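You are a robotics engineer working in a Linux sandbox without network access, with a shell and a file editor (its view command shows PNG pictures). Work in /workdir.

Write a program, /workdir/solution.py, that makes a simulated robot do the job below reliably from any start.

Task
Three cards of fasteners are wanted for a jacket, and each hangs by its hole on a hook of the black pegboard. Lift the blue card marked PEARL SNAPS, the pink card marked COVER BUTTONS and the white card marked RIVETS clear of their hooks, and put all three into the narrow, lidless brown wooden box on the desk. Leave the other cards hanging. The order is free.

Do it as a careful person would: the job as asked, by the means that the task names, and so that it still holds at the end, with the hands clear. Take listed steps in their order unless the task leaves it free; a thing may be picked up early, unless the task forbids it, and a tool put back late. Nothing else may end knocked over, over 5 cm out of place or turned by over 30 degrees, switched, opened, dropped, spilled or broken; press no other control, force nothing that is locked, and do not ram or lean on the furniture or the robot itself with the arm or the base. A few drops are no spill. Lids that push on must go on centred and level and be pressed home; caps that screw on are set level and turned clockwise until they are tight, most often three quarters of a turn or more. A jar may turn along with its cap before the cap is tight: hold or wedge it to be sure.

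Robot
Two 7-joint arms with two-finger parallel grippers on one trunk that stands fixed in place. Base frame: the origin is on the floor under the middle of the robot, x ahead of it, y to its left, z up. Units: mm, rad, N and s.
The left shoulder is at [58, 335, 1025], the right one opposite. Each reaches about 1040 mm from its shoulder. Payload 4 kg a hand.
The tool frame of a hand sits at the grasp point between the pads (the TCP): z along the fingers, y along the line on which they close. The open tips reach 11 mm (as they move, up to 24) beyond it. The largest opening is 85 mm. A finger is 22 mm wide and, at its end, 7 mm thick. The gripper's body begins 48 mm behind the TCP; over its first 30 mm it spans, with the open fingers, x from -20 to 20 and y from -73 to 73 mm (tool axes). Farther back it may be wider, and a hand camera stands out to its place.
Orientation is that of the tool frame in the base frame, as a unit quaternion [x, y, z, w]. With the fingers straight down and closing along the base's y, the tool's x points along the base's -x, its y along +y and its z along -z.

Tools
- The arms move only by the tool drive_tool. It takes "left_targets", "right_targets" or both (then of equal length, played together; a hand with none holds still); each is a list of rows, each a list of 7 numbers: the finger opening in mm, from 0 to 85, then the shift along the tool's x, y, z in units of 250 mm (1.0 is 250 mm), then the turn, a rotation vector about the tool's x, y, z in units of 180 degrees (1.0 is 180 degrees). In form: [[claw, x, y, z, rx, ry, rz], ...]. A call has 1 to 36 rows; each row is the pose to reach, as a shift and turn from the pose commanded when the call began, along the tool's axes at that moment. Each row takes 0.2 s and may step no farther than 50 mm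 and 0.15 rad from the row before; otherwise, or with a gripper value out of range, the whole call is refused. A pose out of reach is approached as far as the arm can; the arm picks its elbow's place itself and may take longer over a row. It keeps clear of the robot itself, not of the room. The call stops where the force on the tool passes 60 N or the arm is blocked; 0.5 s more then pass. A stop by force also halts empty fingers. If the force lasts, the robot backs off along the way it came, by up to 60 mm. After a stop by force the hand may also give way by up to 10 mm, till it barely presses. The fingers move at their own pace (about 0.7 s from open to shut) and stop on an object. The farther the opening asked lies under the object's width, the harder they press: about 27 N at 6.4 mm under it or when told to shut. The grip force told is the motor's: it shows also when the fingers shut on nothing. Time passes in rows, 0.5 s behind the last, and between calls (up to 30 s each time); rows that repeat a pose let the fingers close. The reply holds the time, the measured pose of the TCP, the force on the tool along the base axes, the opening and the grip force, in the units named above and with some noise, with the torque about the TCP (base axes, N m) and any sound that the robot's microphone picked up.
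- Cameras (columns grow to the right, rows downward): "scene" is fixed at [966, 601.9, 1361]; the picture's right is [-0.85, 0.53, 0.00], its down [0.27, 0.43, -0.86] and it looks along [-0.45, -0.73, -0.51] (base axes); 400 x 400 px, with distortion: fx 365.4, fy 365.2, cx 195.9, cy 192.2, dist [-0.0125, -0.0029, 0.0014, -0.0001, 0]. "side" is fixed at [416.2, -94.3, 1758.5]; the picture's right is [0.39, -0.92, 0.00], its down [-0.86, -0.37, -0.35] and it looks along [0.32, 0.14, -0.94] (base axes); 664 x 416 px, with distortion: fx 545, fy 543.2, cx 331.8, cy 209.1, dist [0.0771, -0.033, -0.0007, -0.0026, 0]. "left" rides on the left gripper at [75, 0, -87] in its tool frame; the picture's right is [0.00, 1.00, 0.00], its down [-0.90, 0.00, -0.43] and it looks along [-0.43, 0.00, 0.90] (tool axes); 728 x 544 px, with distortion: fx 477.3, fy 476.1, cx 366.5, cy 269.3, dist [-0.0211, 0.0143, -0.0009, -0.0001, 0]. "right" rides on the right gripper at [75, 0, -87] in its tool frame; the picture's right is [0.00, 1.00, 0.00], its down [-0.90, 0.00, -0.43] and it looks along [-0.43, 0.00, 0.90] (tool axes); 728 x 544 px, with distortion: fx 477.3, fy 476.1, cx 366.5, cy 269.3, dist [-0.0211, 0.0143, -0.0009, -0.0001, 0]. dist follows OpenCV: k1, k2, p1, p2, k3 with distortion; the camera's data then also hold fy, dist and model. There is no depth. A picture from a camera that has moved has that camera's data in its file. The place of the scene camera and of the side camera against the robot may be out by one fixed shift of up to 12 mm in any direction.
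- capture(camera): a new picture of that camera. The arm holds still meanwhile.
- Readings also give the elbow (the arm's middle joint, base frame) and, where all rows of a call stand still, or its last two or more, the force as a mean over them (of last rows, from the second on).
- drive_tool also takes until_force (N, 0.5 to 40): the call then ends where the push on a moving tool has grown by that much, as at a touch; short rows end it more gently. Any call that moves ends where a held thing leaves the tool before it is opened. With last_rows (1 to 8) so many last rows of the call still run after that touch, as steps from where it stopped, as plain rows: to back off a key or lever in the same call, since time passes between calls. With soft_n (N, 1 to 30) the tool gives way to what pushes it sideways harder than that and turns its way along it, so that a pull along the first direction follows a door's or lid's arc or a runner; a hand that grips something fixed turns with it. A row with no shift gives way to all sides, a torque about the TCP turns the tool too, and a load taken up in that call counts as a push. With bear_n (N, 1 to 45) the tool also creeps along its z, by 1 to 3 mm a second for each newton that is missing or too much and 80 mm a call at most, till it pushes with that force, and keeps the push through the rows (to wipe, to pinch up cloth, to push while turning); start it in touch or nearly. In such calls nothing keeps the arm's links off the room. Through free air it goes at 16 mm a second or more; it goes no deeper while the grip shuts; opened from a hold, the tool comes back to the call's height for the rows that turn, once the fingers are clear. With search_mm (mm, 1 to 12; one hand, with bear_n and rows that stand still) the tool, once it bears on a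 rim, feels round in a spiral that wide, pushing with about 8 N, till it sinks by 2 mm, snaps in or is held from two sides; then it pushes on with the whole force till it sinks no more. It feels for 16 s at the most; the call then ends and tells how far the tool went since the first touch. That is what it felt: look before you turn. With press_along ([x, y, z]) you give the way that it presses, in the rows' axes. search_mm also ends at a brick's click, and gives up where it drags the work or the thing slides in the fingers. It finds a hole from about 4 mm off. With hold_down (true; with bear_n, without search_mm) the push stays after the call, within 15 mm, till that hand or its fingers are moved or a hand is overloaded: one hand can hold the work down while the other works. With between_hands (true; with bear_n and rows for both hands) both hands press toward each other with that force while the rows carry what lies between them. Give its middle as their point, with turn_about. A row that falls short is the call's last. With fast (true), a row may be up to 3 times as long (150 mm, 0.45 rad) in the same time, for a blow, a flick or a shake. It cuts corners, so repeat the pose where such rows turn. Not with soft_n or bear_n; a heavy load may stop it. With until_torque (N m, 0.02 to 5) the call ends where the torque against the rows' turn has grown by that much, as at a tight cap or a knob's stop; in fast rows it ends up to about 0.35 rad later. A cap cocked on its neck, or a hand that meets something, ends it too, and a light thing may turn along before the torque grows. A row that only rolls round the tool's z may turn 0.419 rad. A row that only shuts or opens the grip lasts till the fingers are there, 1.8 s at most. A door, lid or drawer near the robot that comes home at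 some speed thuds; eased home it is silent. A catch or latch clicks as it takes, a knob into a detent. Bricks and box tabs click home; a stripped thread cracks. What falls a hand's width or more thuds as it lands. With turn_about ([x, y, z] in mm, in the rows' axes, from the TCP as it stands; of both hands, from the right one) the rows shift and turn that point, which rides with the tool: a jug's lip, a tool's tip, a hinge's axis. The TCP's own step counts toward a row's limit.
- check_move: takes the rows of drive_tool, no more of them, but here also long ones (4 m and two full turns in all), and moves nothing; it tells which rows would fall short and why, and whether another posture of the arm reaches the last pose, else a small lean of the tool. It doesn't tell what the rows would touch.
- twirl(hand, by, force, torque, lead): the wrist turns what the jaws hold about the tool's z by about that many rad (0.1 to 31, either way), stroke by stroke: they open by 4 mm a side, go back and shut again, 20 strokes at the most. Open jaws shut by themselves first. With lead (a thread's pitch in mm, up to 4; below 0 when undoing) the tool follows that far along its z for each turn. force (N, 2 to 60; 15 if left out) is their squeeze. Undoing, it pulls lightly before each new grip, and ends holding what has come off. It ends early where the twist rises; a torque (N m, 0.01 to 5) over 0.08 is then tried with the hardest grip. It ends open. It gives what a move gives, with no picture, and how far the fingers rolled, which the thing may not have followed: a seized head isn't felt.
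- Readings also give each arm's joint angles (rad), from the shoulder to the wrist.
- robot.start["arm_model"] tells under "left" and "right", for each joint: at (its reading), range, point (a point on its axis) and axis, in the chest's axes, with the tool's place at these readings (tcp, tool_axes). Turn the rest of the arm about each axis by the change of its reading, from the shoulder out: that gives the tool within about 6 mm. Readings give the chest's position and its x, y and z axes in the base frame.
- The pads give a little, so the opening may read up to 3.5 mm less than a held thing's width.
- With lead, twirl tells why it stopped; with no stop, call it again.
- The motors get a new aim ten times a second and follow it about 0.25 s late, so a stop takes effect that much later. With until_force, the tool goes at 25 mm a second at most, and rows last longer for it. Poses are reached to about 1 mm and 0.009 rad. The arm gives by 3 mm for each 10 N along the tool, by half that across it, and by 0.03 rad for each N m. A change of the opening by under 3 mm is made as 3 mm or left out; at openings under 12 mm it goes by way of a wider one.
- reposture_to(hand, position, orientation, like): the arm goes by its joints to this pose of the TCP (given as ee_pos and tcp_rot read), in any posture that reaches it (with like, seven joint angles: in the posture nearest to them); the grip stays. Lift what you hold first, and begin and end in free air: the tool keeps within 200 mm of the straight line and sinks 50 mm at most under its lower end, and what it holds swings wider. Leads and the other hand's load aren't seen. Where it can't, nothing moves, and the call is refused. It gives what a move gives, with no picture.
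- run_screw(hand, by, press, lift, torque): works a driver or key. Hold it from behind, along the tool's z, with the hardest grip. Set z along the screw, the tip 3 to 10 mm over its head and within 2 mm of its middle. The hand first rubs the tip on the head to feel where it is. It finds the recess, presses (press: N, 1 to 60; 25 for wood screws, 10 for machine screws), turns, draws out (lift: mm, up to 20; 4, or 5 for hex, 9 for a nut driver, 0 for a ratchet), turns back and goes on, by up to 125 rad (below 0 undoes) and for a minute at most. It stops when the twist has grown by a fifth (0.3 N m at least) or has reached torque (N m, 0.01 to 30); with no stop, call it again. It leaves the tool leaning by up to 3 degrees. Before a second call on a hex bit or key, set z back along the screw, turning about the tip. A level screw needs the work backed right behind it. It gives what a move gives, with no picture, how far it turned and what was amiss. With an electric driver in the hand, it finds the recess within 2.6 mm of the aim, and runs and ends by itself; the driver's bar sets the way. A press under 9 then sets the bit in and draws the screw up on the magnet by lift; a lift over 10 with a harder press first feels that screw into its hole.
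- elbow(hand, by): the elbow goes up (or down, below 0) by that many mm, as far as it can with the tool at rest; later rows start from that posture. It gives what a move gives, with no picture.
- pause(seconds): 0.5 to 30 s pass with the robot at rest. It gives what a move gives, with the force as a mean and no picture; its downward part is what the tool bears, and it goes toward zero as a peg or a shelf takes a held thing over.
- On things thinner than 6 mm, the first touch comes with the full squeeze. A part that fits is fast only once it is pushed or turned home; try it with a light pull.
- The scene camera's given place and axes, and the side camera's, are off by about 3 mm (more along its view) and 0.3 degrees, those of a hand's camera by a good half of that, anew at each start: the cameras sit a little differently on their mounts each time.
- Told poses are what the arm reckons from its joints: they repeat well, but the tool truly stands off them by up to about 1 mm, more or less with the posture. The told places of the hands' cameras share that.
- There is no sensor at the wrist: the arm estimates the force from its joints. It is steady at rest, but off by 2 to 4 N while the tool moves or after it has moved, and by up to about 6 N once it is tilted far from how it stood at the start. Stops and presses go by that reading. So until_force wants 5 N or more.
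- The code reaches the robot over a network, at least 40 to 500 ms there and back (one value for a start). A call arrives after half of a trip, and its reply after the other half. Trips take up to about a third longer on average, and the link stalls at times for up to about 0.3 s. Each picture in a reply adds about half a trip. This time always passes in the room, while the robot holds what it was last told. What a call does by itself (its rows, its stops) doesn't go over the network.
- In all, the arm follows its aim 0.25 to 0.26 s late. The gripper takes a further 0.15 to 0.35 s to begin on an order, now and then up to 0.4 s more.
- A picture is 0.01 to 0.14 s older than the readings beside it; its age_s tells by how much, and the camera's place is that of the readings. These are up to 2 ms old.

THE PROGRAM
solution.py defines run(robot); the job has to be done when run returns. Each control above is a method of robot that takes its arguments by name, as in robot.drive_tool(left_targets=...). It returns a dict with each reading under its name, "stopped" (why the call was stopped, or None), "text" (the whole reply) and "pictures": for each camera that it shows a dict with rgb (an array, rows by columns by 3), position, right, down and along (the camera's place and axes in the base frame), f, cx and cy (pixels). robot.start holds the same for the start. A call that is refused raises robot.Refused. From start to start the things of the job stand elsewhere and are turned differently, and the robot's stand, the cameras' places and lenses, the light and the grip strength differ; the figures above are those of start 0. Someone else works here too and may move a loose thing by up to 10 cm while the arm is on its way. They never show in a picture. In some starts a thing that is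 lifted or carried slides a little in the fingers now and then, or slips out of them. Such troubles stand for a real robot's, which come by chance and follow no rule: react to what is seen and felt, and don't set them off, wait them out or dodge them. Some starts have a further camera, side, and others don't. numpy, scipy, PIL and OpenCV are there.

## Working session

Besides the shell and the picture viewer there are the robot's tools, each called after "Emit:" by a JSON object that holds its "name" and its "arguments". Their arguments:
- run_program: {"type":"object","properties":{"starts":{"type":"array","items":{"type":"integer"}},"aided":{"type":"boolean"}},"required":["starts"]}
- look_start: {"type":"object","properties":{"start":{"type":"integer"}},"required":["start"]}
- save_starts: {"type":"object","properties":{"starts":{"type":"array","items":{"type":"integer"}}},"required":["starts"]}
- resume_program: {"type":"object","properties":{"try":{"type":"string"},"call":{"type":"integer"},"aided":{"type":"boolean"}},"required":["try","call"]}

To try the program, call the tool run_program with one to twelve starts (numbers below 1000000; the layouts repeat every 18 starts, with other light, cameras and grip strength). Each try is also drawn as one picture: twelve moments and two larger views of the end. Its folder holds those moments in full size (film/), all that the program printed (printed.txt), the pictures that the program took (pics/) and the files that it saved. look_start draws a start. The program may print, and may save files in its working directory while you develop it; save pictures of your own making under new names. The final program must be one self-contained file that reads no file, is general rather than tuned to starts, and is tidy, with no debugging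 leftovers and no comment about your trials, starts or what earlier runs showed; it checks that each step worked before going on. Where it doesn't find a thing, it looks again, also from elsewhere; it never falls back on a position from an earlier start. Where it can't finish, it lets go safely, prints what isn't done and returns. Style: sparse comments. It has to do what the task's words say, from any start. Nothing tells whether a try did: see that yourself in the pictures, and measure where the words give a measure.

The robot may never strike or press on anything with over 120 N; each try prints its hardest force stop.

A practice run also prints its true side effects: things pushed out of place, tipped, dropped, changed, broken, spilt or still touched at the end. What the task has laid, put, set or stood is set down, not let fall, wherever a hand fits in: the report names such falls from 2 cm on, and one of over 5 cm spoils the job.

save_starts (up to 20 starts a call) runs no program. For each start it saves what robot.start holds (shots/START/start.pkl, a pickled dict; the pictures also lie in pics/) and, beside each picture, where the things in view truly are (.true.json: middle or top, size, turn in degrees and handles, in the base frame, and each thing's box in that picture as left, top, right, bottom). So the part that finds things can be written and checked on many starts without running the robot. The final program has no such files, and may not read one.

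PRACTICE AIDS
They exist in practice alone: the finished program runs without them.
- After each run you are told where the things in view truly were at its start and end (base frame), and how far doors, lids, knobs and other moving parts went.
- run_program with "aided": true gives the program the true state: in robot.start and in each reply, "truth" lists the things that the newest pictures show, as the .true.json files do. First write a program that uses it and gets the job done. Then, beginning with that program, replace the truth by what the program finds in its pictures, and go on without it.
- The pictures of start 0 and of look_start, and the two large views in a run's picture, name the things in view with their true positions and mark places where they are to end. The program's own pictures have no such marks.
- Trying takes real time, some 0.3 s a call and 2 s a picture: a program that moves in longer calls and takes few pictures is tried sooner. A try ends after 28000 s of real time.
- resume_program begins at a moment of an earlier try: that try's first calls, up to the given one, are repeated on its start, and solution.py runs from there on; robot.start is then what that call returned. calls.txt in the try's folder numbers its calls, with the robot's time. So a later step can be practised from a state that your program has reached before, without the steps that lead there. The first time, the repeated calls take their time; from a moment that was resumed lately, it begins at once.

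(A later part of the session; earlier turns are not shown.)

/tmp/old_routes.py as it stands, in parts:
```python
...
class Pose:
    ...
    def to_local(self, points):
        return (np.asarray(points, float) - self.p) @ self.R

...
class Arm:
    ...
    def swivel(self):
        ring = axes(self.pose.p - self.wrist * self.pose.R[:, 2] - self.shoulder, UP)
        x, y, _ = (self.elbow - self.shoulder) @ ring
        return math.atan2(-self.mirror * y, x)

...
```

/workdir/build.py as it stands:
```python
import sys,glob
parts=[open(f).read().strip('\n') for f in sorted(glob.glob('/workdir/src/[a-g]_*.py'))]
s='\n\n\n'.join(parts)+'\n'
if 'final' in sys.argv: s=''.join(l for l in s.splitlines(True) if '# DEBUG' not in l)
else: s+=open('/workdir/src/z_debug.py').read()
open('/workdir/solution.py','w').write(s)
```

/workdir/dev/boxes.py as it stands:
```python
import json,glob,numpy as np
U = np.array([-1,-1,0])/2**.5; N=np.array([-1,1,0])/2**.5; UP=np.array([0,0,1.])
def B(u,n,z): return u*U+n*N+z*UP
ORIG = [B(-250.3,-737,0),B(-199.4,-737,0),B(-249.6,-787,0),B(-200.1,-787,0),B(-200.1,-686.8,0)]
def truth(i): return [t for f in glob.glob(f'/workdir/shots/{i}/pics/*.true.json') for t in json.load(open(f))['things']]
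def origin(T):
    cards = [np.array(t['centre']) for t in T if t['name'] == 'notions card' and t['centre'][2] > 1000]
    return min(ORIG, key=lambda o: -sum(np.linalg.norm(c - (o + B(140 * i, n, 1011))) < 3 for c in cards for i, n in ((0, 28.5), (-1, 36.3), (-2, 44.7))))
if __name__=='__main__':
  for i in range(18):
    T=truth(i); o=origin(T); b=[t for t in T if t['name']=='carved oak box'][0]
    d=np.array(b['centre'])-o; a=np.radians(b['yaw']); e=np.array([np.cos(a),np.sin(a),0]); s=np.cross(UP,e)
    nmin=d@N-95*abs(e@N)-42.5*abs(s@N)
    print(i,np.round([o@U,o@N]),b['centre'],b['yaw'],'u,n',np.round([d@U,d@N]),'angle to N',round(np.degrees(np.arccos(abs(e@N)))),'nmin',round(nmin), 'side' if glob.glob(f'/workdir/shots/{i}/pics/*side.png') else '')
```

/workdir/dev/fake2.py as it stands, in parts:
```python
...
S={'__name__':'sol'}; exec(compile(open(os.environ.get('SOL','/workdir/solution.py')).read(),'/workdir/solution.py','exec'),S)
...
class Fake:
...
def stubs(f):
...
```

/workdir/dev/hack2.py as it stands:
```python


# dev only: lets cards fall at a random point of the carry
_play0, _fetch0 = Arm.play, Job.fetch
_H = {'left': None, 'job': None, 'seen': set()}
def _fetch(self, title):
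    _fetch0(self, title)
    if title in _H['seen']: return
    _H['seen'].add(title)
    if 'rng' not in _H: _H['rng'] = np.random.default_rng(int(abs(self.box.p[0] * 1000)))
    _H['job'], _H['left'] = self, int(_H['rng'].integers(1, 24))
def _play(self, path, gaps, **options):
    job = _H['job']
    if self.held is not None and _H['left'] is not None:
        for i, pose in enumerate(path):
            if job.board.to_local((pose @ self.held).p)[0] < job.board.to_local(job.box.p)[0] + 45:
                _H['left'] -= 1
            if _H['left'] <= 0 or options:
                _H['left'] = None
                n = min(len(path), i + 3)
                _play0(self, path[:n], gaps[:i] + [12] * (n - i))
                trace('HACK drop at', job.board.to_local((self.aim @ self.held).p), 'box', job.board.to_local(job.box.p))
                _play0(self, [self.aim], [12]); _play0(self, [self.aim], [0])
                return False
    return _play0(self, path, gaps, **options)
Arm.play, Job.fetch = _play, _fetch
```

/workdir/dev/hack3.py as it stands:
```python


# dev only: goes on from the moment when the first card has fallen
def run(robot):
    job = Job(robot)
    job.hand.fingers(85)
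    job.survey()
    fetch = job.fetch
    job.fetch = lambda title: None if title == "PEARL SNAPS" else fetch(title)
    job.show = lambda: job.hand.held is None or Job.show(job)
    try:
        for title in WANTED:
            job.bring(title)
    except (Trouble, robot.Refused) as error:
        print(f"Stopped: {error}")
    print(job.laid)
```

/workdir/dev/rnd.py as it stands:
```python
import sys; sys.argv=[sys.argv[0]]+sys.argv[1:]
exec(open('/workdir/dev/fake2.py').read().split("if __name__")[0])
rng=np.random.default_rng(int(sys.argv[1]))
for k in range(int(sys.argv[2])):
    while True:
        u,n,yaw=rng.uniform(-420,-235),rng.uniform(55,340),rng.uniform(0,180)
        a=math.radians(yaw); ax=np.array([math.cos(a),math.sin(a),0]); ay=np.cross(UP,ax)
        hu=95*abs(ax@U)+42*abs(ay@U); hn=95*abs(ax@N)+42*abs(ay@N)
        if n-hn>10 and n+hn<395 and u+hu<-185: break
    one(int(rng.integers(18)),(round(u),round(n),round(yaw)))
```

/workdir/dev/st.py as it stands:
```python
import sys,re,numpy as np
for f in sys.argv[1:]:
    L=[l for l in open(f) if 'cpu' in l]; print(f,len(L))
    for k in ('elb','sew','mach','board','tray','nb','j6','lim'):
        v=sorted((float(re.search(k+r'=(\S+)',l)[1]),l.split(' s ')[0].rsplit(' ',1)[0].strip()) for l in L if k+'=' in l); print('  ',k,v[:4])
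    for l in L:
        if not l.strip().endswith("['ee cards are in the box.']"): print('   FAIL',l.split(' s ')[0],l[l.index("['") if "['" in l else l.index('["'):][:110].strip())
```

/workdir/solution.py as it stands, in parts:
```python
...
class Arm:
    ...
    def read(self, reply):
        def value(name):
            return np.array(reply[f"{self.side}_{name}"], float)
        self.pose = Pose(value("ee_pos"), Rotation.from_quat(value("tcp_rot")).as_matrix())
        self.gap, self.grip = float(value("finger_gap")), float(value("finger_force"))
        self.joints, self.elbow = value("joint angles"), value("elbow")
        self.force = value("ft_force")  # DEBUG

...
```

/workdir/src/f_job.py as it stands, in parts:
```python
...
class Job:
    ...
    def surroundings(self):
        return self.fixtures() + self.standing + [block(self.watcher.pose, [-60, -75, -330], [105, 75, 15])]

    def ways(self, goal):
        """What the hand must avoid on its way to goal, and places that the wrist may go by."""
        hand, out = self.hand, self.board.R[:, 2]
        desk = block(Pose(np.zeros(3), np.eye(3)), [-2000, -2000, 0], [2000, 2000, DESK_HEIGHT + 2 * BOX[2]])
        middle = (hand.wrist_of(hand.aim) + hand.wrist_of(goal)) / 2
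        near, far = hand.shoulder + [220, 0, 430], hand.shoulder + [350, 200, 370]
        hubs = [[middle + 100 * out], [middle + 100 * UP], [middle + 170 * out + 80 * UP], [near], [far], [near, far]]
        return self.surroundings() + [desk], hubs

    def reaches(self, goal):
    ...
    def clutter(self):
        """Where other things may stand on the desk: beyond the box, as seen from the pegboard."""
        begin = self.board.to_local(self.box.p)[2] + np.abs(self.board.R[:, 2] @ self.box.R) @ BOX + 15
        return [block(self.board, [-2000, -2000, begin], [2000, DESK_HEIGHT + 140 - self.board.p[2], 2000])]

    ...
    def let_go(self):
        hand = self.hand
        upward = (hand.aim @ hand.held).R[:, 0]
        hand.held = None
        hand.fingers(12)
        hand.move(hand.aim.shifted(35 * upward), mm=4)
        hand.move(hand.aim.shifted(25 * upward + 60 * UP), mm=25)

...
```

```bash
cd /workdir/dev && (SOL=/tmp/old_routes.py timeout 575 python3 rnd.py 1 60 > f2.txt 2>&1 &
cat > t11.py <<'E'
from fake2 import *
import inspect
for i,box,key in ((17,(-419,159,11),'tray'),(3,(-408,238,153),'lim'),(3,(-342,245,82),'lim'),(16,(-413,206,83),'mach'),(0,(-347,323,36),'j6'),(13,None,'j6')):
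    d0=Fake.drive_tool; seen=[]
    def d(s,**k):
        b=s.least.get(key,999); q0=s.arms['right'].joints; r=d0(s,**k)
        if s.least.get(key,999)<b: seen.append((s.least[key],[f.function for f in inspect.stack()[2:7]],s.board.to_local(s.arms['right'].aim.p).round(),q0.round(1),s.arms['right'].joints.round(1),round(s.arms['right'].swivel(),2)))
        return r
    Fake.drive_tool=d; S['trace']=lambda *a:None; S['print']=lambda *a,**k:None
    f=Fake(i,box); stubs(f); S['run'](f); Fake.drive_tool=d0
    print(i,box,key); [print('  ',*x) for x in seen[-2:]]
E
python3 t11.py; wait); python3 st.py f2.txt
```

```text
17 (-419, 159, 11) tray
   -7 ['move', 'let_go', 'lower', 'lay', 'bring'] [-409.  958.  146.] [ 0.3  1.1 -0.2  0.8  0.   0.6 -0.3] [ 0.3  1.  -0.2  0.7  0.   0.8 -0.3] 0.25
   -11 ['move', 'let_go', 'lower', 'lay', 'bring'] [-409.  962.  146.] [ 0.3  1.1 -0.2  0.8  0.   0.6 -0.3] [ 0.3  1.  -0.2  0.7  0.   0.8 -0.3] 0.26
3 (-408, 238, 153) lim
   0.07 ['move', 'fetch', 'fetch', 'bring', 'work'] [  2. 993.  48.] [0.2 0.3 0.2 2.2 2.6 0.5 0.3] [-0.1  0.4 -0.   2.1  3.   0.4  0.1] 0.03
   -0.11 ['fetch', 'fetch', 'bring', 'work', 'run'] [  22. 1000.   58.] [-0.1  0.4 -0.   2.1  3.   0.4  0.1] [-0.2  0.3 -0.1  2.2  3.2  0.4  0. ] 0.07
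3 (-342, 245, 82) lim
   0.14 ['move', 'fetch', 'fetch', 'bring', 'work'] [  2. 993.  48.] [0.1 0.3 0.1 2.2 2.6 0.5 0.3] [-0.2  0.4 -0.1  2.1  2.9  0.4  0.2] 0.07
   -0.04 ['fetch', 'fetch', 'bring', 'work', 'run'] [  22. 1000.   58.] [-0.2  0.4 -0.1  2.1  2.9  0.4  0.2] [-0.3  0.4 -0.2  2.2  3.1  0.4  0.1] 0.1
16 (-413, 206, 83) mach
   91 ['travel', 'survey', 'work', 'run', '<module>'] [ 438. 1110.  112.] [-0.7  0.1  0.1  1.6 -0.   1.5 -2.4] [-0.7  0.1  0.1  1.6 -0.   1.5 -2.4] 0.02
   14 ['travel', 'go', 'come_over_box', 'lay', 'bring'] [-431. 1043.  393.] [ 0.6  1.  -0.1  0.8  1.   0.8  1.9] [ 0.7  1.  -0.3  0.7  0.7  0.8  1.6] 0.33
0 (-347, 323, 36) j6
   0.18 ['move', 'fetch', 'fetch', 'bring', 'work'] [-277.  993.   68.] [0.6 0.7 0.2 1.4 1.4 0.3 1.3] [0.4 0.8 0.1 1.3 1.4 0.2 1.5] -0.07
   -0.1 ['fetch', 'fetch', 'bring', 'work', 'run'] [-253. 1000.   67.] [0.4 0.8 0.1 1.3 1.4 0.2 1.5] [ 0.6  0.8  0.5  1.5  1.4 -0.1  1.4] -0.32
13 None j6
   0.08 ['fetch', 'fetch', 'bring', 'work', 'run'] [-253. 1000.   67.] [ 0.3  0.8 -0.   1.2  1.3  0.2  1.8] [0.3 0.8 0.  1.3 1.3 0.1 1.8] 0.01
   0.04 ['move', 'fetch', 'fetch', 'bring', 'work'] [-253. 1003.   93.] [0.3 0.8 0.  1.3 1.3 0.1 1.8] [0.4 0.7 0.2 1.4 1.3 0.  1.7] -0.1
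f2.txt 60
   elb [(3.0, '5 (-274, 271, 107)'), (25.0, '7 (-308, 285, 113)'), (55.0, '5 (-405, 132, 104)'), (75.0, '1 (-389, 134, 99)')]
   sew [(20.0, '11 (-384, 339, 44)'), (30.0, '0 (-329, 332, 51)'), (31.0, '0 (-347, 323, 36)'), (40.0, '2 (-326, 279, 53)')]
   mach [(33.0, '11 (-384, 339, 44)'), (44.0, '12 (-410, 115, 25)'), (48.0, '11 (-411, 105, 35)'), (49.0, '13 (-381, 292, 11)')]
   board [(8.0, '0 (-329, 332, 51)'), (8.0, '0 (-347, 323, 36)'), (8.0, '0 (-350, 164, 91)'), (8.0, '0 (-371, 175, 19)')]
   tray [(-11.0, '17 (-419, 159, 11)'), (-1.0, '0 (-371, 175, 19)'), (4.0, '6 (-351, 191, 23)'), (7.0, '9 (-292, 106, 71)')]
   nb [(7.0, '0 (-329, 332, 51)'), (7.0, '0 (-347, 323, 36)'), (7.0, '0 (-350, 164, 91)'), (7.0, '0 (-371, 175, 19)')]
   j6 [(-1.25, '15 (-320, 276, 95)'), (-1.24, '10 (-372, 294, 92)'), (-1.24, '9 (-292, 106, 71)'), (-1.23, '14 (-415, 270, 97)')]
   lim [(-1.44, '3 (-414, 177, 123)'), (-0.84, '3 (-408, 238, 153)'), (-0.2, '14 (-317, 197, 76)'), (-0.14, '3 (-342, 245, 82)')]
   FAIL 16 (-372, 76, 46) 46 ["can't reach into the box", "can't reach into the box", "can't reach into the box", "can't reach into the box
   FAIL 15 (-305, 88, 20) 44 ["can't reach into the box", "can't reach into the box", "can't reach into the box", "can't reach into the box
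```

```bash
cd /workdir && sed -i 's/hand.move(hand.aim.shifted(25 \* upward + 60 \* UP), mm=25)/hand.move(hand.aim.shifted(25 * upward + 30 * UP), mm=25)/' src/f_job.py && python3 build.py && cd dev && (timeout 560 python3 fake3.py flat 1 14 > f1.txt 2>&1 & timeout 560 python3 fake3.py flat 2 14 > f2.txt 2>&1 & wait); grep -h "flat box" f1.txt f2.txt | cut -c1-200; cd .. && cat dev/hack3.py >> solution.py
```

```text
8 flat box -264 276 card -237 100 ok v 3 legs 1 [41. 31.] 41 cpu 5 {'sew': 29, 'mach': 91, 'j6': 0.35, 'lim': 0.24, 'sw': [-0.59, 0.39]}
9 flat box -271 284 card -272 124 ok v 3 legs 1 [ 38. -65.] 60 cpu 4 {'sew': 29, 'mach': 98, 'j6': 0.35, 'lim': 0.5, 'sw': [-0.25, 0.4]}
5 flat box -264 217 card -370 269 lid to the desk's edge v 3 legs 0 False [] cpu 4 {'sew': 133, 'mach': 60, 'j6': 0.36, 'lim': 0.44, 'sw': [-0.16, 0.2]}
1 flat box -267 166 card -399 95 lid to the desk's edge v 3 legs 0 False [] cpu 2 {'sew': 128, 'mach': 90, 'j6': 0.37, 'lim': 0.48, 'sw': [-0.07, 0.2]}
2 flat box -282 151 card -285 327 ok v 3 legs 1 [38. 58.] 56 cpu 4 {'sew': 3, 'mach': 104, 'j6': 0.35, 'lim': 0.5, 'sw': [-0.08, 0.37]}
10 flat box -269 91 card -197 306 ok v 3 legs 0 [44. 38.] 76 cpu 3 {'sew': 85, 'mach': 87, 'j6': 0.37, 'lim': 0.18, 'sw': [-0.11, 0.35]}
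4 flat box -314 187 card -393 62 lid to the desk's edge v 3 legs 0 False [] cpu 2 {'sew': 118, 'mach': 91, 'j6': 0.41, 'lim': 0.49, 'sw': [-0.1, 0.34]}
5 flat box -264 217 card -298 79 lid to the desk's edge v 3 legs 0 False [] cpu 2 {'sew': 133, 'mach': 60, 'j6': 0.36, 'lim': 0.44, 'sw': [-0.16, 0.2]}
0 flat box -326 271 card -196 90 ok v 3 legs 0 [38. 38.] 57 cpu 3 {'sew': 26, 'mach': 91, 'j6': 0.47, 'lim': 0.13, 'sw': [-0.03, 0.3]}
11 flat box -270 204 card -302 70 lid to the desk's edge v 3 legs 0 False [] cpu 2 {'sew': 127, 'mach': 91, 'j6': 0.37, 'lim': 0.5, 'sw': [-0.04, 0.35]}
17 flat box -286 151 card -355 323 ok v 3 legs 1 [ 28. -67.] 131 cpu 4 {'sew': 15, 'mach': 51, 'j6': 0.19, 'lim': 0.31, 'sw': [-0.15, 0.29]}
10 flat box -269 91 card -252 230 ok v 3 legs 1 [ 34. -63.] 101 cpu 4 {'sew': 66, 'mach': 87, 'j6': 0.21, 'lim': 0.41, 'sw': [-0.19, 0.39]}
3 flat box -274 243 card -246 63 ok v 3 legs 1 [ 38. -65.] 88 cpu 3 {'sew': 25, 'mach': 100, 'j6': 0.37, 'lim': 0.53, 'sw': [-0.27, 0.46]}
3 flat box -274 243 card -282 89 ok v 3 legs 1 [41. 31.] 37 cpu 4 {'sew': 54, 'mach': 100, 'j6': 0.11, 'lim': 0.35, 'sw': [-0.99, 0.46]}
15 flat box -298 180 card -294 321 ok v 3 legs 1 [ 34. -63.] 63 cpu 4 {'sew': 8, 'mach': 91, 'j6': 0.2, 'lim': 0.31, 'sw': [-0.11, 0.33]}
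4 flat box -314 187 card -402 87 lid to the desk's edge v 3 legs 0 False [] cpu 2 {'sew': 118, 'mach': 91, 'j6': 0.41, 'lim': 0.49, 'sw': [-0.1, 0.34]}
8 flat box -264 276 card -215 85 ok v 3 legs 0 [ 44. -32.] 32 cpu 2 {'sew': 47, 'mach': 91, 'j6': 0.35, 'lim': 0.42, 'sw': [-0.18, 0.31]}
15 flat box -298 180 card -202 318 ok v 3 legs 0 [38. 38.] 43 cpu 2 {'sew': 77, 'mach': 91, 'j6': 0.39, 'lim': 0.31, 'sw': [-0.18, 0.33]}
6 flat box -250 192 card -244 353 ok v 3 legs 1 [34. 43.] 63 cpu 8 {'sew': 18, 'mach': 91, 'j6': 0.08, 'lim': 0.24, 'sw': [-0.31, 0.38]}
3 flat box -274 243 card -218 65 ok v 3 legs 0 [ 38. -58.] 90 cpu 2 {'sew': 24, 'mach': 100, 'j6': 0.37, 'lim': 0.4, 'sw': [-0.2, 0.46]}
11 flat box -270 204 card -343 80 lid to the desk's edge v 3 legs 0 False [] cpu 2 {'sew': 127, 'mach': 91, 'j6': 0.37, 'lim': 0.5, 'sw': [-0.04, 0.35]}
10 flat box -269 91 card -301 269 ot get where it should v 3 legs 1 [22. 76.] [] cpu 6 {'sew': 29, 'mach': 87, 'j6': 0.25, 'lim': 0.41, 'sw': [-0.24, 0.38]}
5 flat box -264 217 card -376 276 lid to the desk's edge v 3 legs 0 False [] cpu 5 {'sew': 133, 'mach': 60, 'j6': 0.36, 'lim': 0.44, 'sw': [-0.16, 0.2]}
16 flat box -283 190 card -314 343 ok v 3 legs 1 [ 38. -58.] 56 cpu 4 {'sew': 11, 'mach': 91, 'j6': 0.32, 'lim': 0.33, 'sw': [-0.06, 0.32]}
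8 flat box -264 276 card -206 128 ok v 3 legs 0 [ 41. -51.] 52 cpu 7 {'sew': 29, 'mach': 91, 'j6': 0.35, 'lim': 0.42, 'sw': [-0.11, 0.3]}
15 flat box -298 180 card -317 289 ok v 3 legs 1 [ 22. -76.] 113 cpu 5 {'sew': 22, 'mach': 91, 'j6': 0.31, 'lim': 0.35, 'sw': [-0.18, 0.33]}
14 flat box -269 237 card -223 55 ok v 3 legs 0 [ 41. -58.] 48 cpu 5 {'sew': 33, 'mach': 97, 'j6': 0.38, 'lim': 0.5, 'sw': [-0.16, 0.4]}
15 flat box -298 180 card -364 311 ok v 3 legs 1 [ 38. -32.] 35 cpu 4 {'sew': 22, 'mach': 87, 'j6': 0.22, 'lim': 0.39, 'sw': [-0.11, 0.33]}
```

Emit:
{"name": "resume_program", "arguments": {"try": "021_start1000", "call": 33, "aided": true}}

```text
start 1000: the program ran to its end; ended at 324 s after 134 calls; force stops 0; side effects: none; picture: runs/029_start1000/film.png
truly, at the start (base frame, mm): notions card middle [642.0, -360.0, 1011.0], turned -135.0 degrees; carved oak box middle [788.0, -125.0, 793.0], turned 45.0 degrees; notions card middle [736.0, -255.0, 1011.0], turned -135.0 degrees; notions card middle [829.0, -150.0, 1012.0], turned -135.0 degrees; notions card middle [345.0, -657.0, 1011.0], turned -135.0 degrees; notions card middle [439.0, -552.0, 1011.0], turned -135.0 degrees; notions card middle [340.0, -651.0, 851.0], turned -135.0 degrees; sewing machine handwheel middle [594.0, 282.0, 950.0], turned to 0.0 degrees (shut 0.0, open 360.0); notions card middle [433.0, -546.0, 852.0], turned -135.0 degrees; sewing box lid middle [481.0, 255.0, 872.0], turned to -0.0 degrees (shut 0.0, open 100.0); paint bottle middle [517.0, -467.0, 1189.0], turned -124.0 degrees; notions card middle [532.0, -447.0, 1012.0], turned -135.0 degrees; paint bottle middle [549.0, -436.0, 1195.0], turned -131.0 degrees; sunflower sewing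 box middle [481.0, 255.0, 810.0], turned 135.0 degrees; paint bottle middle [581.0, -404.0, 1187.0], turned -125.0 degrees; notions card middle [543.0, -459.0, 851.0], turned -135.0 degrees
truly, at the end (base frame, mm): notions card middle [788.0, -126.0, 785.0], turned -45.0 degrees; carved oak box middle [788.0, -125.0, 793.0], turned 45.0 degrees; notions card middle [789.0, -125.0, 789.0], turned 135.0 degrees; notions card middle [787.0, -126.0, 792.0], turned 135.0 degrees; paint bottle middle [736.0, -248.0, 1183.0], turned -139.0 degrees; paint bottle middle [768.0, -216.0, 1183.0], turned -122.0 degrees; paint bottle middle [704.0, -280.0, 1186.0], turned -143.0 degrees; paint bottle middle [800.0, -185.0, 1183.0], turned -154.0 degrees; paint bottle middle [672.0, -312.0, 1186.0], turned -131.0 degrees; paint bottle middle [641.0, -344.0, 1179.0], turned -118.0 degrees; sewing machine handwheel middle [594.0, 282.0, 950.0], turned to 0.0 degrees (shut 0.0, open 360.0); notions card middle [939.0, -63.0, 1011.0], turned -135.0 degrees; paint bottle middle [581.0, -404.0, 1187.0], turned -125.0 degrees; notions card middle [532.0, -447.0, 1012.0], turned -135.0 degrees; sewing box lid middle [481.0, 255.0, 872.0], turned to -0.0 degrees (shut 0.0, open 100.0); paint bottle middle [549.0, -436.0, 1195.0], turned -131.0 degrees
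truly, parts that move: sewing machine handwheel turns from 0 (shut) to 360 (open) degrees: 0 at the start, 0 to 0 on the way, 0 at the end; sewing box lid turns from 0 (shut) to 100 (open) degrees: -0 at the start, -0 to -0 on the way, -0 at the end; sewing machine stitch dial turns from 0 (shut) to 120 (open) degrees: 0 at the start, 0 to 0 on the way, 0 at the end; sewing machine power switch slides from 0 (shut) to 20 (open) mm: 0 at the start, 0 to 0 on the way, 0 at the end; open carton back flap turns from 90 (shut) to -40 (open) degrees: -0 at the start, -0 to -0 on the way, -0 at the end
['PEARL SNAPS', 'COVER BUTTONS', 'RIVETS']
```

```bash
cd /workdir && grep -E '^ *[0-9]+ (right|elbow|fallen|regrip|slide|laying|held|inside|bring)' runs/029_start1000/log.txt | sed -e "s/array//g; s/  */ /g" | cut -c1-135 | sed -n '8,72p'
```

```text
 5 inside PEARL SNAPS [1.56 0.58] [1.55 0.6 ]
 5 right 87.2 [ 644.1 -140. 1038.9] off 0.6 0.005 [ 0.24 0.35 -0.19 1.7 0.5 0.47 -0.47] sw 0.10 [ 1.8 -0.7 -3.4] 84.9 0.0 
 6 right 88.2 [ 636. -134.3 1018.6] off 0.7 0.004 [ 0.1 0.38 -0.31 1.72 0.37 0.42 -0.32] sw 0.15 [ 0.3 -0.8 -2.5] 84.9 0.1 
 6 right 91.1 [ 673.6 -1.7 1018.6] off 0.8 0.007 [ 0.28 0.58 -0.35 1.4 0.39 0.57 -0.28] sw 0.24 [ 0. -2.8 -2.1] 84.9 0.1 
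 6 right 93.7 [ 510.4 -27.8 1018.4] off 0.8 0.006 [ 0.26 0.25 -0.41 1.91 0.34 0.38 -0.31] sw 0.13 [ 0.7 -1.7 -2.1] 84.9 0.1 
 8 fallen 3 0.84 [ -19.52 -295.55 208.68] [-0.06 -0. 1. ] ('err', ([1.49, 3.79, 1.52]), 763, 767, [760.0, 763.0])
 8 right 98.1 [ 510.4 -27.7 1018.4] off 0.8 0.007 [ 0.24 0.25 -0.42 1.91 0.33 0.38 -0.29] sw 0.14 [ 0.4 -0.5 -2.6] 19.5 0.1 
 8 regrip None None 78 414.0
 9 slide True [([-19.52, 208.68]), ([ 80.02, 228.68])]
 9 right 101.1 [571.4 -31.6 978.7] off 0.5 0.003 [ 0.11 0.49 -0.6 1.68 0.55 0.58 0.33] sw 0.32 [ 0. -1. -2.4] 19.5 0.1 
 9 elbow right 0.24 (np.float64(0.5787563030238186), np.float64(0.005079902890931585))
 9 right 104.4 [641.5 -27.3 948.3] off 1.2 0.005 [ 0.14 0.7 -0.61 1.4 0.61 0.76 1.12] sw 0.43 [ 0.4 -0.3 -1.5] 19.5 0.0 
 9 elbow right 0.17 (np.float64(1.1256670959814556), np.float64(0.0021167640385971946))
 9 right 108.2 [725.9 -13.9 927.2] off 0.6 0.007 [ 0.27 0.88 -0.41 1.03 0.43 0.88 2.07] sw 0.36 [-0.4 -0.1 -1.2] 19.5 0.2 
 9 elbow right 0.21 (np.float64(0.7971729823748088), np.float64(0.00514045533085411))
 9 right 111.1 [725.6 -13.6 927.2] off 0.8 0.005 [ 0.34 0.85 -0.23 1.04 0.24 0.85 2.17] sw 0.21 [-1.1 -0.1 -2.5] 0.0 17.6 
 9 right 117.0 [725.4 -13.9 796.6] off 1.4 0.005 [ 0.35 1. -0.2 1.18 0.29 0.57 2.11] sw 0.20 [-0.8 -1.1 -0.7] 0.0 17.1 
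 9 right 119.7 [725.5 -13.4 788.2] off 10.6 0.002 [ 0.35 1.01 -0.19 1.19 0.3 0.55 2.1 ] sw 0.20 [ 0.6 -1.2 -0.4] 0.0 16.9 stopped in ro
 9 right 123.2 [646. -66.7 787.2] off 5.9 0.023 [ 0.32 0.84 -0.14 1.62 0.35 0.25 2.03] sw 0.13 [3.5 2.1 9.8] 0.0 16.4 
 9 right 125.6 [641. -70.6 916.5] off 11.7 0.002 [ 0.24 0.64 -0.29 1.51 0.31 0.6 2.09] sw 0.21 [ 0.6 0.2 -2.1] 0.0 16.7 
 9 right 127.5 [641.2 -70.5 916.5] off 0.2 0.000 [ 0.24 0.64 -0.29 1.51 0.31 0.6 2.09] sw 0.21 [ 0.7 0.3 -1.8] 84.9 0.1 
 9 right 129.7 [636.6 -90.3 948.8] off 0.6 0.002 [ 0.35 0.53 -0.06 1.6 0.05 0.52 1.47] sw 0.06 [-0.7 1. -1.5] 84.9 0.0 
 9 right 131.9 [ 636.1 -115.1 985.2] off 0.6 0.001 [ 0.48 0.43 0.17 1.68 -0.15 0.46 0.82] sw -0.06 [ 0.9 -0.3 -3.8] 84.9 0.1 
 9 right 133.9 [ 637. -134.2 1019.4] off 1.1 0.005 [ 0.6 0.36 0.36 1.74 -0.31 0.42 0.27] sw -0.12 [-0.3 0.3 -2.2] 84.9 0.0 
 9 right 136.7 [ 674.5 -1. 1018.4] off 0.6 0.005 [ 0.67 0.55 0.31 1.42 -0.34 0.56 0.26] sw -0.15 [-0.5 -1.2 -2.3] 84.9 0.0 
 9 elbow right -0.15 (np.float64(0.6179225658078648), np.float64(0.004501466634240589))
 9 right 140.7 [ 512.3 -28.6 1018.5] off 1.5 0.003 [ 0.84 0.22 0.31 1.93 -0.22 0.36 0.21] sw -0.06 [-0.1 0.1 -2.8] 84.9 0.0 
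 12 fallen 3 0.56 [ 71.59 -297.27 228.56] [-0. 0. 1.] ('err', ([-1.25, 2.07, 1.37]), 763, 763, [760.0, 763.0])
 12 right 145.2 [ 512.2 -28.4 1018.4] off 1.3 0.003 [ 0.84 0.22 0.3 1.93 -0.22 0.36 0.21] sw -0.06 [-0.4 0.1 -2.4] 19.5 0.0 
 13 regrip [ 41.11 -38.67 0. ] [-0.97 -0.26 0. ] 78 414.0
 13 right 148.1 [397.6 -76.3 920.7] off 1.2 0.005 [0.92 0.28 0.24 2.03 0.06 0.6 0.6 ] sw -0.06 [-0.8 0.7 -2.1] 20.1 0.0 
 13 right 150.9 [ 360.7 -158.5 888.1] off 0.6 0.004 [1.01 0.36 0.19 2.1 0.47 0.8 0.89] sw -0.06 [0.2 0. 0.1] 20.1 0.0 
 13 right 153.1 [ 406.2 -189. 913.4] off 0.8 0.006 [1.16 0.48 0.2 2.14 0.91 0.96 1.16] sw -0.08 [-1.1 -0.2 -1.7] 20.1 0.0 
 13 right 155.2 [ 499.3 -186.3 952.4] off 0.6 0.007 [1.22 0.7 0.29 2.18 1.45 1.09 1.39] sw -0.17 [-0.5 -0.2 -1.1] 20.1 0.1 
 13 elbow right -0.17 (np.float64(0.6251423604579529), np.float64(0.005329021949370511))
 13 right 158.4 [ 567.1 -103. 959.2] off 0.9 0.008 [1.25 0.98 0.42 2.19 1.97 1.25 1.46] sw -0.33 [ 1.1 -2. -4.1] 20.1 0.0 
 13 elbow right -0.08 (np.float64(0.9381957756050939), np.float64(0.005172424782650258))
 13 right 167.9 [ 567. -103.4 783.3] off 0.9 0.005 [1.03 1.42 0.1 1.95 1.96 1.57 1.33] sw -0.09 [-0.1 -1. -1. ] 20.1 0.0 
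 13 right 171.5 [ 611.4 -112.1 764.5] off 1.1 0.005 [0.96 1.46 0.16 1.85 2.04 1.51 1.36] sw -0.17 [ 0.4 0.9 -3.2] 20.1 0.1 
 13 right 173.0 [ 611.4 -112. 764.6] off 1.1 0.005 [0.96 1.46 0.16 1.85 2.04 1.51 1.36] sw -0.17 [ 0.4 1. -3.2] 3.1 16.5 
 13 right 174.6 [ 611.3 -111.5 783.9] off 0.8 0.005 [0.96 1.41 0.16 1.89 2.04 1.5 1.36] sw -0.17 [ 1.3 -0.7 -5.3] 2.8 16.5 
 13 right 176.9 [ 611. -111.4 960.3] off 0.5 0.005 [0.98 0.95 0.2 2.12 2.09 1.39 1.57] sw -0.14 [ 0.9 -0.9 -0.9] 2.8 16.1 
 16 right 182.9 [ 567.9 -84.8 1079. ] off 0.4 0.002 [1.02 0.56 0.07 2.12 1.91 1.3 1.29] sw -0.02 [ 2. -0.3 -2.7] 2.8 16.2 
 16 right 185.2 [ 541.1 -144.4 1006.7] off 0.7 0.001 [ 0.86 0.44 -0.05 2.09 1.54 1.03 0.73] sw 0.04 [ 0.9 -0.6 0.4] 2.8 16.3 
 16 right 187.4 [ 510.7 -143.4 964.2] off 0.5 0.003 [ 0.72 0.35 -0.09 2.06 1.2 0.76 0.32] sw 0.05 [ 1.3 -1. -0.9] 2.8 15.9 
 16 right 189.5 [496.3 -93.3 965.3] off 0.7 0.008 [ 0.59 0.28 -0.12 1.99 0.75 0.53 0.02] sw 0.06 [ 0.4 0.4 -2.9] 2.8 16.1 
 16 right 191.7 [ 512. -28.2 1019. ] off 1.0 0.003 [ 0.39 0.23 -0.24 1.91 0.19 0.36 -0.17] sw 0.08 [ 0.2 -2.3 -4. ] 2.8 16.5 
 17 held None None ('true', ([-43.25, -0.35, 27.46]))
 17 laying Laying(way=-1, side=1, lean_deg=26, tilt_deg=0, along=0) 73.89
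 17 right 194.4 [ 701.6 -18.1 1094.8] off 1.6 0.004 [ 0.39 0.51 -0.18 1.27 0.32 0.67 0.04] sw 0.13 [-0.5 -1.3 -3.9] 2.8 16.5 
 17 right 196.3 [803.3 -85.6 927.9] off 0.8 0.004 [ 0.42 0.98 -0.07 0.8 0.45 0.99 0.22] sw 0.10 [-0.3 0.4 -1.8] 2.8 16.5 
 17 held [-42. 0. 28.2] [-0. 0. -0.] ('true', ([-44.49, 0.45, 27.31]))
 17 right 201.8 [807.6 -97.5 839.2] off 0.8 0.003 [ 0.41 1.06 -0.03 0.92 0.48 0.79 0.15] sw 0.06 [ 1. -0.9 -0.5] 2.8 16.8 
 17 right 203.5 [807.7 -97.3 839.7] off 0.4 0.005 [ 0.41 1.06 -0.03 0.91 0.48 0.8 0.15] sw 0.06 [ 1.2 -0.9 -0.8] 12.1 0.1 
 17 right 206.0 [796.7 -86.3 871. ] off 0.4 0.007 [ 0.43 1.01 -0.03 0.92 0.47 0.85 0.15] sw 0.06 [ 1. -0.4 -2.9] 12.1 0.1 
 17 right 207.6 [789. -78.4 923.2] off 0.7 0.008 [ 0.45 0.95 -0.04 0.87 0.46 0.96 0.19] sw 0.08 [ 0.1 -0.2 -2.3] 12.1 0.1 
 17 right 209.6 [789.1 -78.8 923.5] off 0.5 0.005 [ 0.44 0.95 -0.05 0.87 0.45 0.95 0.19] sw 0.08 [ 0.2 0.1 -0.5] 85.2 0.1 
 17 right 211.7 [ 644.3 -141.2 1039.4] off 0.7 0.007 [ 0.39 0.34 0.02 1.71 0.31 0.43 -0.3 ] sw 0.01 [-0.2 -0.2 -1.6] 85.2 0.1 
 18 inside PEARL SNAPS [1.56 0.58] [0.96 1.15]
 18 right 214.2 [ 644.5 -140.9 1038.9] off 0.5 0.008 [ 0.39 0.34 0.02 1.71 0.31 0.43 -0.3 ] sw 0.01 [-0.1 0. -1.5] 85.2 0.0 
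 18 right 216.4 [ 554. -154.8 971.9] off 0.8 0.008 [ 0.49 0.37 -0.07 1.79 0.6 0.72 0.12] sw 0.05 [ 0.2 -0.2 -1.3] 85.2 0.0 
 18 right 218.6 [ 536. -183.1 981.7] off 0.8 0.005 [ 0.66 0.43 -0.09 1.83 0.97 1.01 0.47] sw 0.06 [-0.2 0.7 -2. ] 85.2 0.2 
 18 right 220.8 [ 569.6 -140. 1066.1] off 0.8 0.004 [ 0.87 0.53 -0.06 1.81 1.38 1.3 0.85] sw 0.06 [-1.1 -0.3 -2.1] 85.2 0.0 
 19 right 223.5 [ 618.1 -228.7 1057.1] off 0.7 0.005 [ 0.36 0.27 -0.15 2.04 1.66 0.62 1.07] sw 0.06 [-0.2 1.2 -3.4] 85.2 0.1 
 20 right 226.4 [ 649.2 -166.7 1004.6] off 1.4 0.005 [ 0.42 0.45 -0.17 1.97 1.81 0.68 0.9 ] sw 0.10 [ 0.4 -0.9 -2. ] 85.2 0.1 
```

View /workdir/runs/029_start1000/film.png

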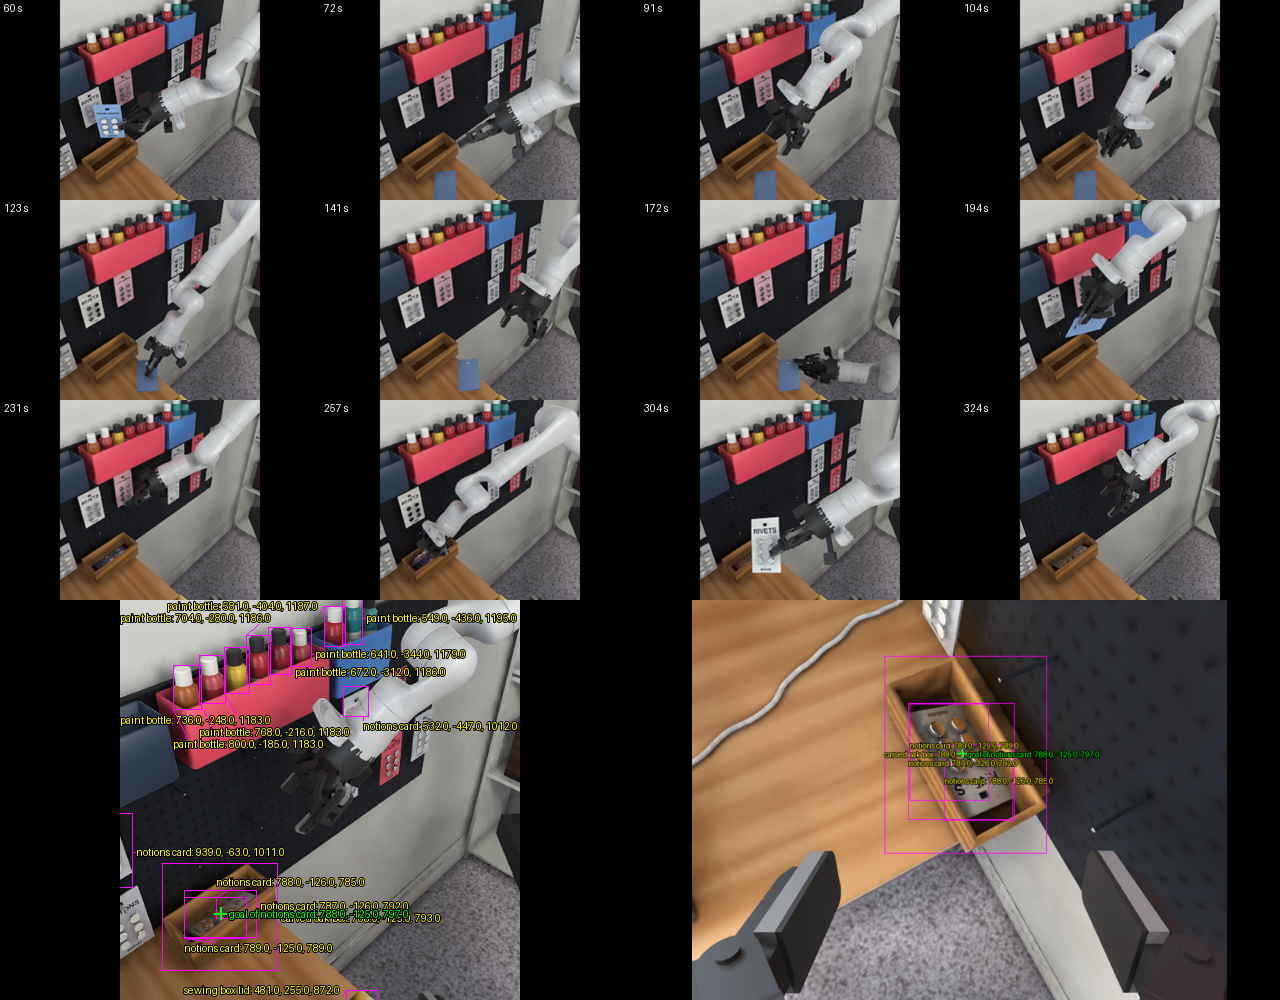

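```bash
cd /workdir && python3 - <<'E'
s=open('src/f_job.py').read()
s=s.replace('''        return self.surroundings() + [desk], hubs
''','''        return self.surroundings() + [desk] + (self.clutter() if self.boxes and not self.standing else []), hubs
''')
open('src/f_job.py','w').write(s)
E
python3 build.py && cd dev && (timeout 575 python3 rnd.py 1 60 > f1.txt 2>&1 & timeout 575 python3 fake2.py q $(seq 300 339) > f2.txt 2>&1 & wait); python3 st.py f1.txt f2.txt; grep -v cpu f1.txt f2.txt | head; cd ..; cat dev/hack2.py >> solution.py
```

```text
f1.txt 60
   elb [(67.0, '5 (-405, 132, 104)'), (70.0, '5 (-274, 271, 107)'), (73.0, '7 (-308, 285, 113)'), (82.0, '1 (-389, 134, 99)')]
   sew [(20.0, '11 (-384, 339, 44)'), (30.0, '0 (-329, 332, 51)'), (31.0, '0 (-347, 323, 36)'), (40.0, '2 (-326, 279, 53)')]
   mach [(-1.0, '12 (-410, 115, 25)'), (8.0, '11 (-411, 105, 35)'), (15.0, '17 (-419, 159, 11)'), (23.0, '1 (-385, 167, 42)')]
   board [(8.0, '0 (-329, 332, 51)'), (8.0, '0 (-347, 323, 36)'), (8.0, '0 (-350, 164, 91)'), (8.0, '0 (-371, 175, 19)')]
   tray [(9.0, '0 (-329, 332, 51)'), (9.0, '0 (-347, 323, 36)'), (9.0, '0 (-350, 164, 91)'), (9.0, '0 (-371, 175, 19)')]
   nb [(7.0, '0 (-329, 332, 51)'), (7.0, '0 (-347, 323, 36)'), (7.0, '0 (-350, 164, 91)'), (7.0, '0 (-371, 175, 19)')]
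   j6 [(-0.1, '0 (-350, 164, 91)'), (-0.0, '16 (-413, 206, 83)'), (0.02, '0 (-371, 175, 19)'), (0.04, '0 (-347, 323, 36)')]
   lim [(-0.12, '3 (-414, 177, 123)'), (-0.11, '3 (-408, 238, 153)'), (-0.04, '3 (-342, 245, 82)'), (0.02, '8 (-396, 165, 61)')]
   FAIL 16 (-372, 76, 46) 48 ["can't reach into the box", "can't reach into the box", "can't reach into the box", "can't reach into the box
   FAIL 15 (-305, 88, 20) 46 ["can't reach into the box", "can't reach into the box", "can't reach into the box", "can't reach into the box
f2.txt 40
   elb [(66.0, '313'), (67.0, '331'), (123.0, '301'), (123.0, '319')]
   sew [(19.0, '315'), (19.0, '333'), (25.0, '314'), (25.0, '332')]
   mach [(49.0, '317'), (49.0, '335'), (65.0, '304'), (65.0, '310')]
   board [(8.0, '300'), (8.0, '301'), (8.0, '302'), (8.0, '303')]
   tray [(9.0, '300'), (9.0, '301'), (9.0, '302'), (9.0, '303')]
   nb [(7.0, '300'), (7.0, '301'), (7.0, '302'), (7.0, '303')]
   j6 [(0.03, '319'), (0.04, '301'), (0.04, '337'), (0.12, '308')]
   lim [(0.05, '327'), (0.08, '323'), (0.08, '329'), (0.09, '305')]
   FAIL 316  131 ["can't reach into the box", "can't reach into the box", "can't reach into the box", "can't reach into the box
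   FAIL 334  136 ["can't reach into the box", "can't reach into the box", "can't reach into the box", "can't reach into the box
```

Emit:
{"name": "run_program", "arguments": {"starts": [520,523,526], "aided": true}}

```text
start 520: the program ran to its end; ended at 733 s after 368 calls; force stops 0; side effects: notions on the floor; notions was dropped, not set down; picture: runs/030_start520/film.png
truly, at the start (base frame, mm): notions card middle [678.0, -324.0, 1011.0], turned -135.0 degrees; carved oak box middle [764.0, -10.0, 793.0], turned -19.0 degrees; notions card middle [771.0, -220.0, 1011.0], turned -135.0 degrees; notions card middle [864.0, -115.0, 1012.0], turned -135.0 degrees; notions card middle [381.0, -621.0, 1011.0], turned -135.0 degrees; notions card middle [474.0, -517.0, 1011.0], turned -135.0 degrees; sewing box lid middle [516.0, 290.0, 872.0], turned to -0.0 degrees (shut 0.0, open 100.0); sewing machine handwheel middle [629.0, 318.0, 950.0], turned to 0.0 degrees (shut 0.0, open 360.0); notions card middle [375.0, -616.0, 851.0], turned -135.0 degrees; paint bottle middle [552.0, -432.0, 1189.0], turned -124.0 degrees; sunflower sewing box middle [516.0, 290.0, 810.0], turned 135.0 degrees; notions card middle [468.0, -511.0, 852.0], turned -135.0 degrees; notions card middle [567.0, -412.0, 1012.0], turned -135.0 degrees; paint bottle middle [584.0, -400.0, 1195.0], turned -131.0 degrees; paint bottle middle [616.0, -368.0, 1187.0], turned -125.0 degrees; sewing machine stitch dial middle [621.0, 433.0, 860.0], turned to 0.0 degrees (shut 0.0, open 120.0)
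truly, at the end (base frame, mm): notions card middle [756.0, -43.0, 785.0], turned -93.0 degrees; carved oak box middle [760.0, -43.0, 793.0], turned -3.0 degrees; notions card middle [782.0, -20.0, 828.0], turned -25.0 degrees; notions card middle [660.0, -284.0, 1.0], turned -12.0 degrees; paint bottle middle [835.0, -149.0, 1183.0], turned -154.0 degrees; paint bottle middle [803.0, -181.0, 1183.0], turned -122.0 degrees; paint bottle middle [771.0, -213.0, 1183.0], turned -139.0 degrees; sewing machine handwheel middle [629.0, 318.0, 950.0], turned to 0.0 degrees (shut 0.0, open 360.0); paint bottle middle [740.0, -245.0, 1186.0], turned -143.0 degrees; notions card middle [975.0, -27.0, 1011.0], turned -135.0 degrees; paint bottle middle [708.0, -276.0, 1186.0], turned -131.0 degrees; paint bottle middle [676.0, -308.0, 1179.0], turned -118.0 degrees; sewing box lid middle [516.0, 290.0, 872.0], turned to -0.0 degrees (shut 0.0, open 100.0); sewing machine middle [774.0, 463.0, 898.0], turned -135.0 degrees; notions card middle [969.0, -22.0, 851.0], turned -135.0 degrees; paint bottle middle [616.0, -368.0, 1187.0], turned -125.0 degrees
truly, parts that move: sewing box lid turns from 0 (shut) to 100 (open) degrees: -0 at the start, -0 to -0 on the way, -0 at the end; sewing machine handwheel turns from 0 (shut) to 360 (open) degrees: 0 at the start, 0 to 0 on the way, 0 at the end; sewing machine stitch dial turns from 0 (shut) to 120 (open) degrees: 0 at the start, 0 to 0 on the way, 0 at the end; open carton back flap turns from 90 (shut) to -40 (open) degrees: -0 at the start, -0 to -0 on the way, -0 at the end; sewing machine power switch slides from 0 (shut) to 20 (open) mm: 0 at the start, 0 to 0 on the way, 0 at the end
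COVER BUTTONS: it has fallen where it can't be picked up
RIVETS: the wooden box was not found
Not in the box: COVER BUTTONS, RIVETS

start 523: the program ran to its end; ended at 341 s after 199 calls; force stops 0; side effects: notions is still touched; picture: runs/030_start523/film.png
truly, at the start (base frame, mm): notions card middle [642.0, -360.0, 1011.0], turned -135.0 degrees; carved oak box middle [733.0, -74.0, 793.0], turned -75.0 degrees; notions card middle [736.0, -255.0, 1011.0], turned -135.0 degrees; notions card middle [829.0, -150.0, 1012.0], turned -135.0 degrees; notions card middle [345.0, -657.0, 1011.0], turned -135.0 degrees; notions card middle [439.0, -552.0, 1011.0], turned -135.0 degrees; sewing box lid middle [481.0, 255.0, 872.0], turned to -0.0 degrees (shut 0.0, open 100.0); sewing machine handwheel middle [594.0, 282.0, 950.0], turned to 0.0 degrees (shut 0.0, open 360.0); paint bottle middle [517.0, -467.0, 1189.0], turned -124.0 degrees; notions card middle [340.0, -651.0, 851.0], turned -135.0 degrees; sunflower sewing box middle [481.0, 255.0, 810.0], turned 135.0 degrees; notions card middle [532.0, -447.0, 1012.0], turned -135.0 degrees; paint bottle middle [549.0, -436.0, 1195.0], turned -131.0 degrees; notions card middle [433.0, -546.0, 852.0], turned -135.0 degrees; sewing machine stitch dial middle [585.0, 398.0, 860.0], turned to 0.0 degrees (shut 0.0, open 120.0); paint bottle middle [581.0, -404.0, 1187.0], turned -125.0 degrees
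truly, at the end (base frame, mm): notions card middle [755.0, -55.0, 828.0], turned -42.0 degrees; carved oak box middle [733.0, -74.0, 793.0], turned -75.0 degrees; notions card middle [775.0, -50.0, 1090.0], turned -139.0 degrees; notions card middle [829.0, -150.0, 1012.0], turned -135.0 degrees; paint bottle middle [800.0, -185.0, 1183.0], turned -154.0 degrees; paint bottle middle [768.0, -216.0, 1183.0], turned -122.0 degrees; paint bottle middle [736.0, -248.0, 1183.0], turned -139.0 degrees; paint bottle middle [704.0, -280.0, 1186.0], turned -143.0 degrees; sewing machine handwheel middle [594.0, 282.0, 950.0], turned to 0.0 degrees (shut 0.0, open 360.0); notions card middle [939.0, -63.0, 1011.0], turned -135.0 degrees; paint bottle middle [672.0, -312.0, 1186.0], turned -131.0 degrees; paint bottle middle [641.0, -344.0, 1179.0], turned -118.0 degrees; sewing box lid middle [481.0, 255.0, 872.0], turned to -0.0 degrees (shut 0.0, open 100.0); sewing machine middle [739.0, 428.0, 898.0], turned -135.0 degrees; notions card middle [934.0, -57.0, 851.0], turned -135.0 degrees; paint bottle middle [581.0, -404.0, 1187.0], turned -125.0 degrees
truly, parts that move: sewing box lid turns from 0 (shut) to 100 (open) degrees: -0 at the start, -0 to -0 on the way, -0 at the end; sewing machine handwheel turns from 0 (shut) to 360 (open) degrees: 0 at the start, 0 to 0 on the way, 0 at the end; sewing machine stitch dial turns from 0 (shut) to 120 (open) degrees: 0 at the start, 0 to 0 on the way, 0 at the end
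PEARL SNAPS: it has fallen where it can't be picked up
COVER BUTTONS: the hand can't reach into the box
Stopped: there is no place to set the card down
Not in the box: PEARL SNAPS, COVER BUTTONS, RIVETS

start 526: the program ran to its end; ended at 355 s after 248 calls; force stops 0; side effects: notions was dropped, not set down; notions was dropped, not set down; picture: runs/030_start526/film.png
truly, at the start (base frame, mm): notions card middle [642.0, -360.0, 1011.0], turned -135.0 degrees; carved oak box middle [752.0, -26.0, 793.0], turned 110.0 degrees; notions card middle [736.0, -255.0, 1011.0], turned -135.0 degrees; notions card middle [829.0, -150.0, 1012.0], turned -135.0 degrees; notions card middle [345.0, -657.0, 1011.0], turned -135.0 degrees; notions card middle [439.0, -552.0, 1011.0], turned -135.0 degrees; paint bottle middle [517.0, -467.0, 1189.0], turned -124.0 degrees; sewing box lid middle [481.0, 255.0, 872.0], turned to -0.0 degrees (shut 0.0, open 100.0); sewing machine handwheel middle [594.0, 282.0, 950.0], turned to 0.0 degrees (shut 0.0, open 360.0); notions card middle [340.0, -651.0, 851.0], turned -135.0 degrees; notions card middle [532.0, -447.0, 1012.0], turned -135.0 degrees; paint bottle middle [549.0, -436.0, 1195.0], turned -131.0 degrees; notions card middle [433.0, -546.0, 852.0], turned -135.0 degrees; sunflower sewing box middle [481.0, 255.0, 810.0], turned 135.0 degrees; paint bottle middle [581.0, -404.0, 1187.0], turned -125.0 degrees; notions card middle [543.0, -459.0, 851.0], turned -135.0 degrees
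truly, at the end (base frame, mm): notions card middle [752.0, -27.0, 785.0], turned 20.0 degrees; carved oak box middle [752.0, -26.0, 793.0], turned 110.0 degrees; notions card middle [795.0, 19.0, 796.0], turned -160.0 degrees; notions card middle [763.0, -9.0, 816.0], turned 20.0 degrees; sewing machine handwheel middle [594.0, 282.0, 950.0], turned to 0.0 degrees (shut 0.0, open 360.0); sewing box lid middle [481.0, 255.0, 872.0], turned to -0.0 degrees (shut 0.0, open 100.0); sunflower sewing box middle [481.0, 255.0, 810.0], turned 135.0 degrees; sewing machine stitch dial middle [585.0, 398.0, 860.0], turned to 0.0 degrees (shut 0.0, open 120.0); paint bottle middle [768.0, -216.0, 1183.0], turned -122.0 degrees; paint bottle middle [736.0, -248.0, 1183.0], turned -139.0 degrees; paint bottle middle [800.0, -185.0, 1183.0], turned -154.0 degrees; sewing machine middle [739.0, 428.0, 898.0], turned -135.0 degrees; paint bottle middle [704.0, -280.0, 1186.0], turned -143.0 degrees; paint bottle middle [672.0, -312.0, 1186.0], turned -131.0 degrees; sewing machine cord middle [823.0, 103.0, 769.0]; paint bottle middle [641.0, -344.0, 1179.0], turned -118.0 degrees
truly, parts that move: sewing box lid turns from 0 (shut) to 100 (open) degrees: -0 at the start, -0 to -0 on the way, -0 at the end; sewing machine handwheel turns from 0 (shut) to 360 (open) degrees: 0 at the start, 0 to 0 on the way, 0 at the end; sewing machine stitch dial turns from 0 (shut) to 120 (open) degrees: 0 at the start, 0 to 0 on the way, 0 at the end; open carton back flap turns from 90 (shut) to -40 (open) degrees: -0 at the start, -0 to -0 on the way, -0 at the end
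COVER BUTTONS: it is not seen in the box or on the desk
RIVETS: it has fallen where it can't be picked up
Not in the box: COVER BUTTONS, RIVETS
```

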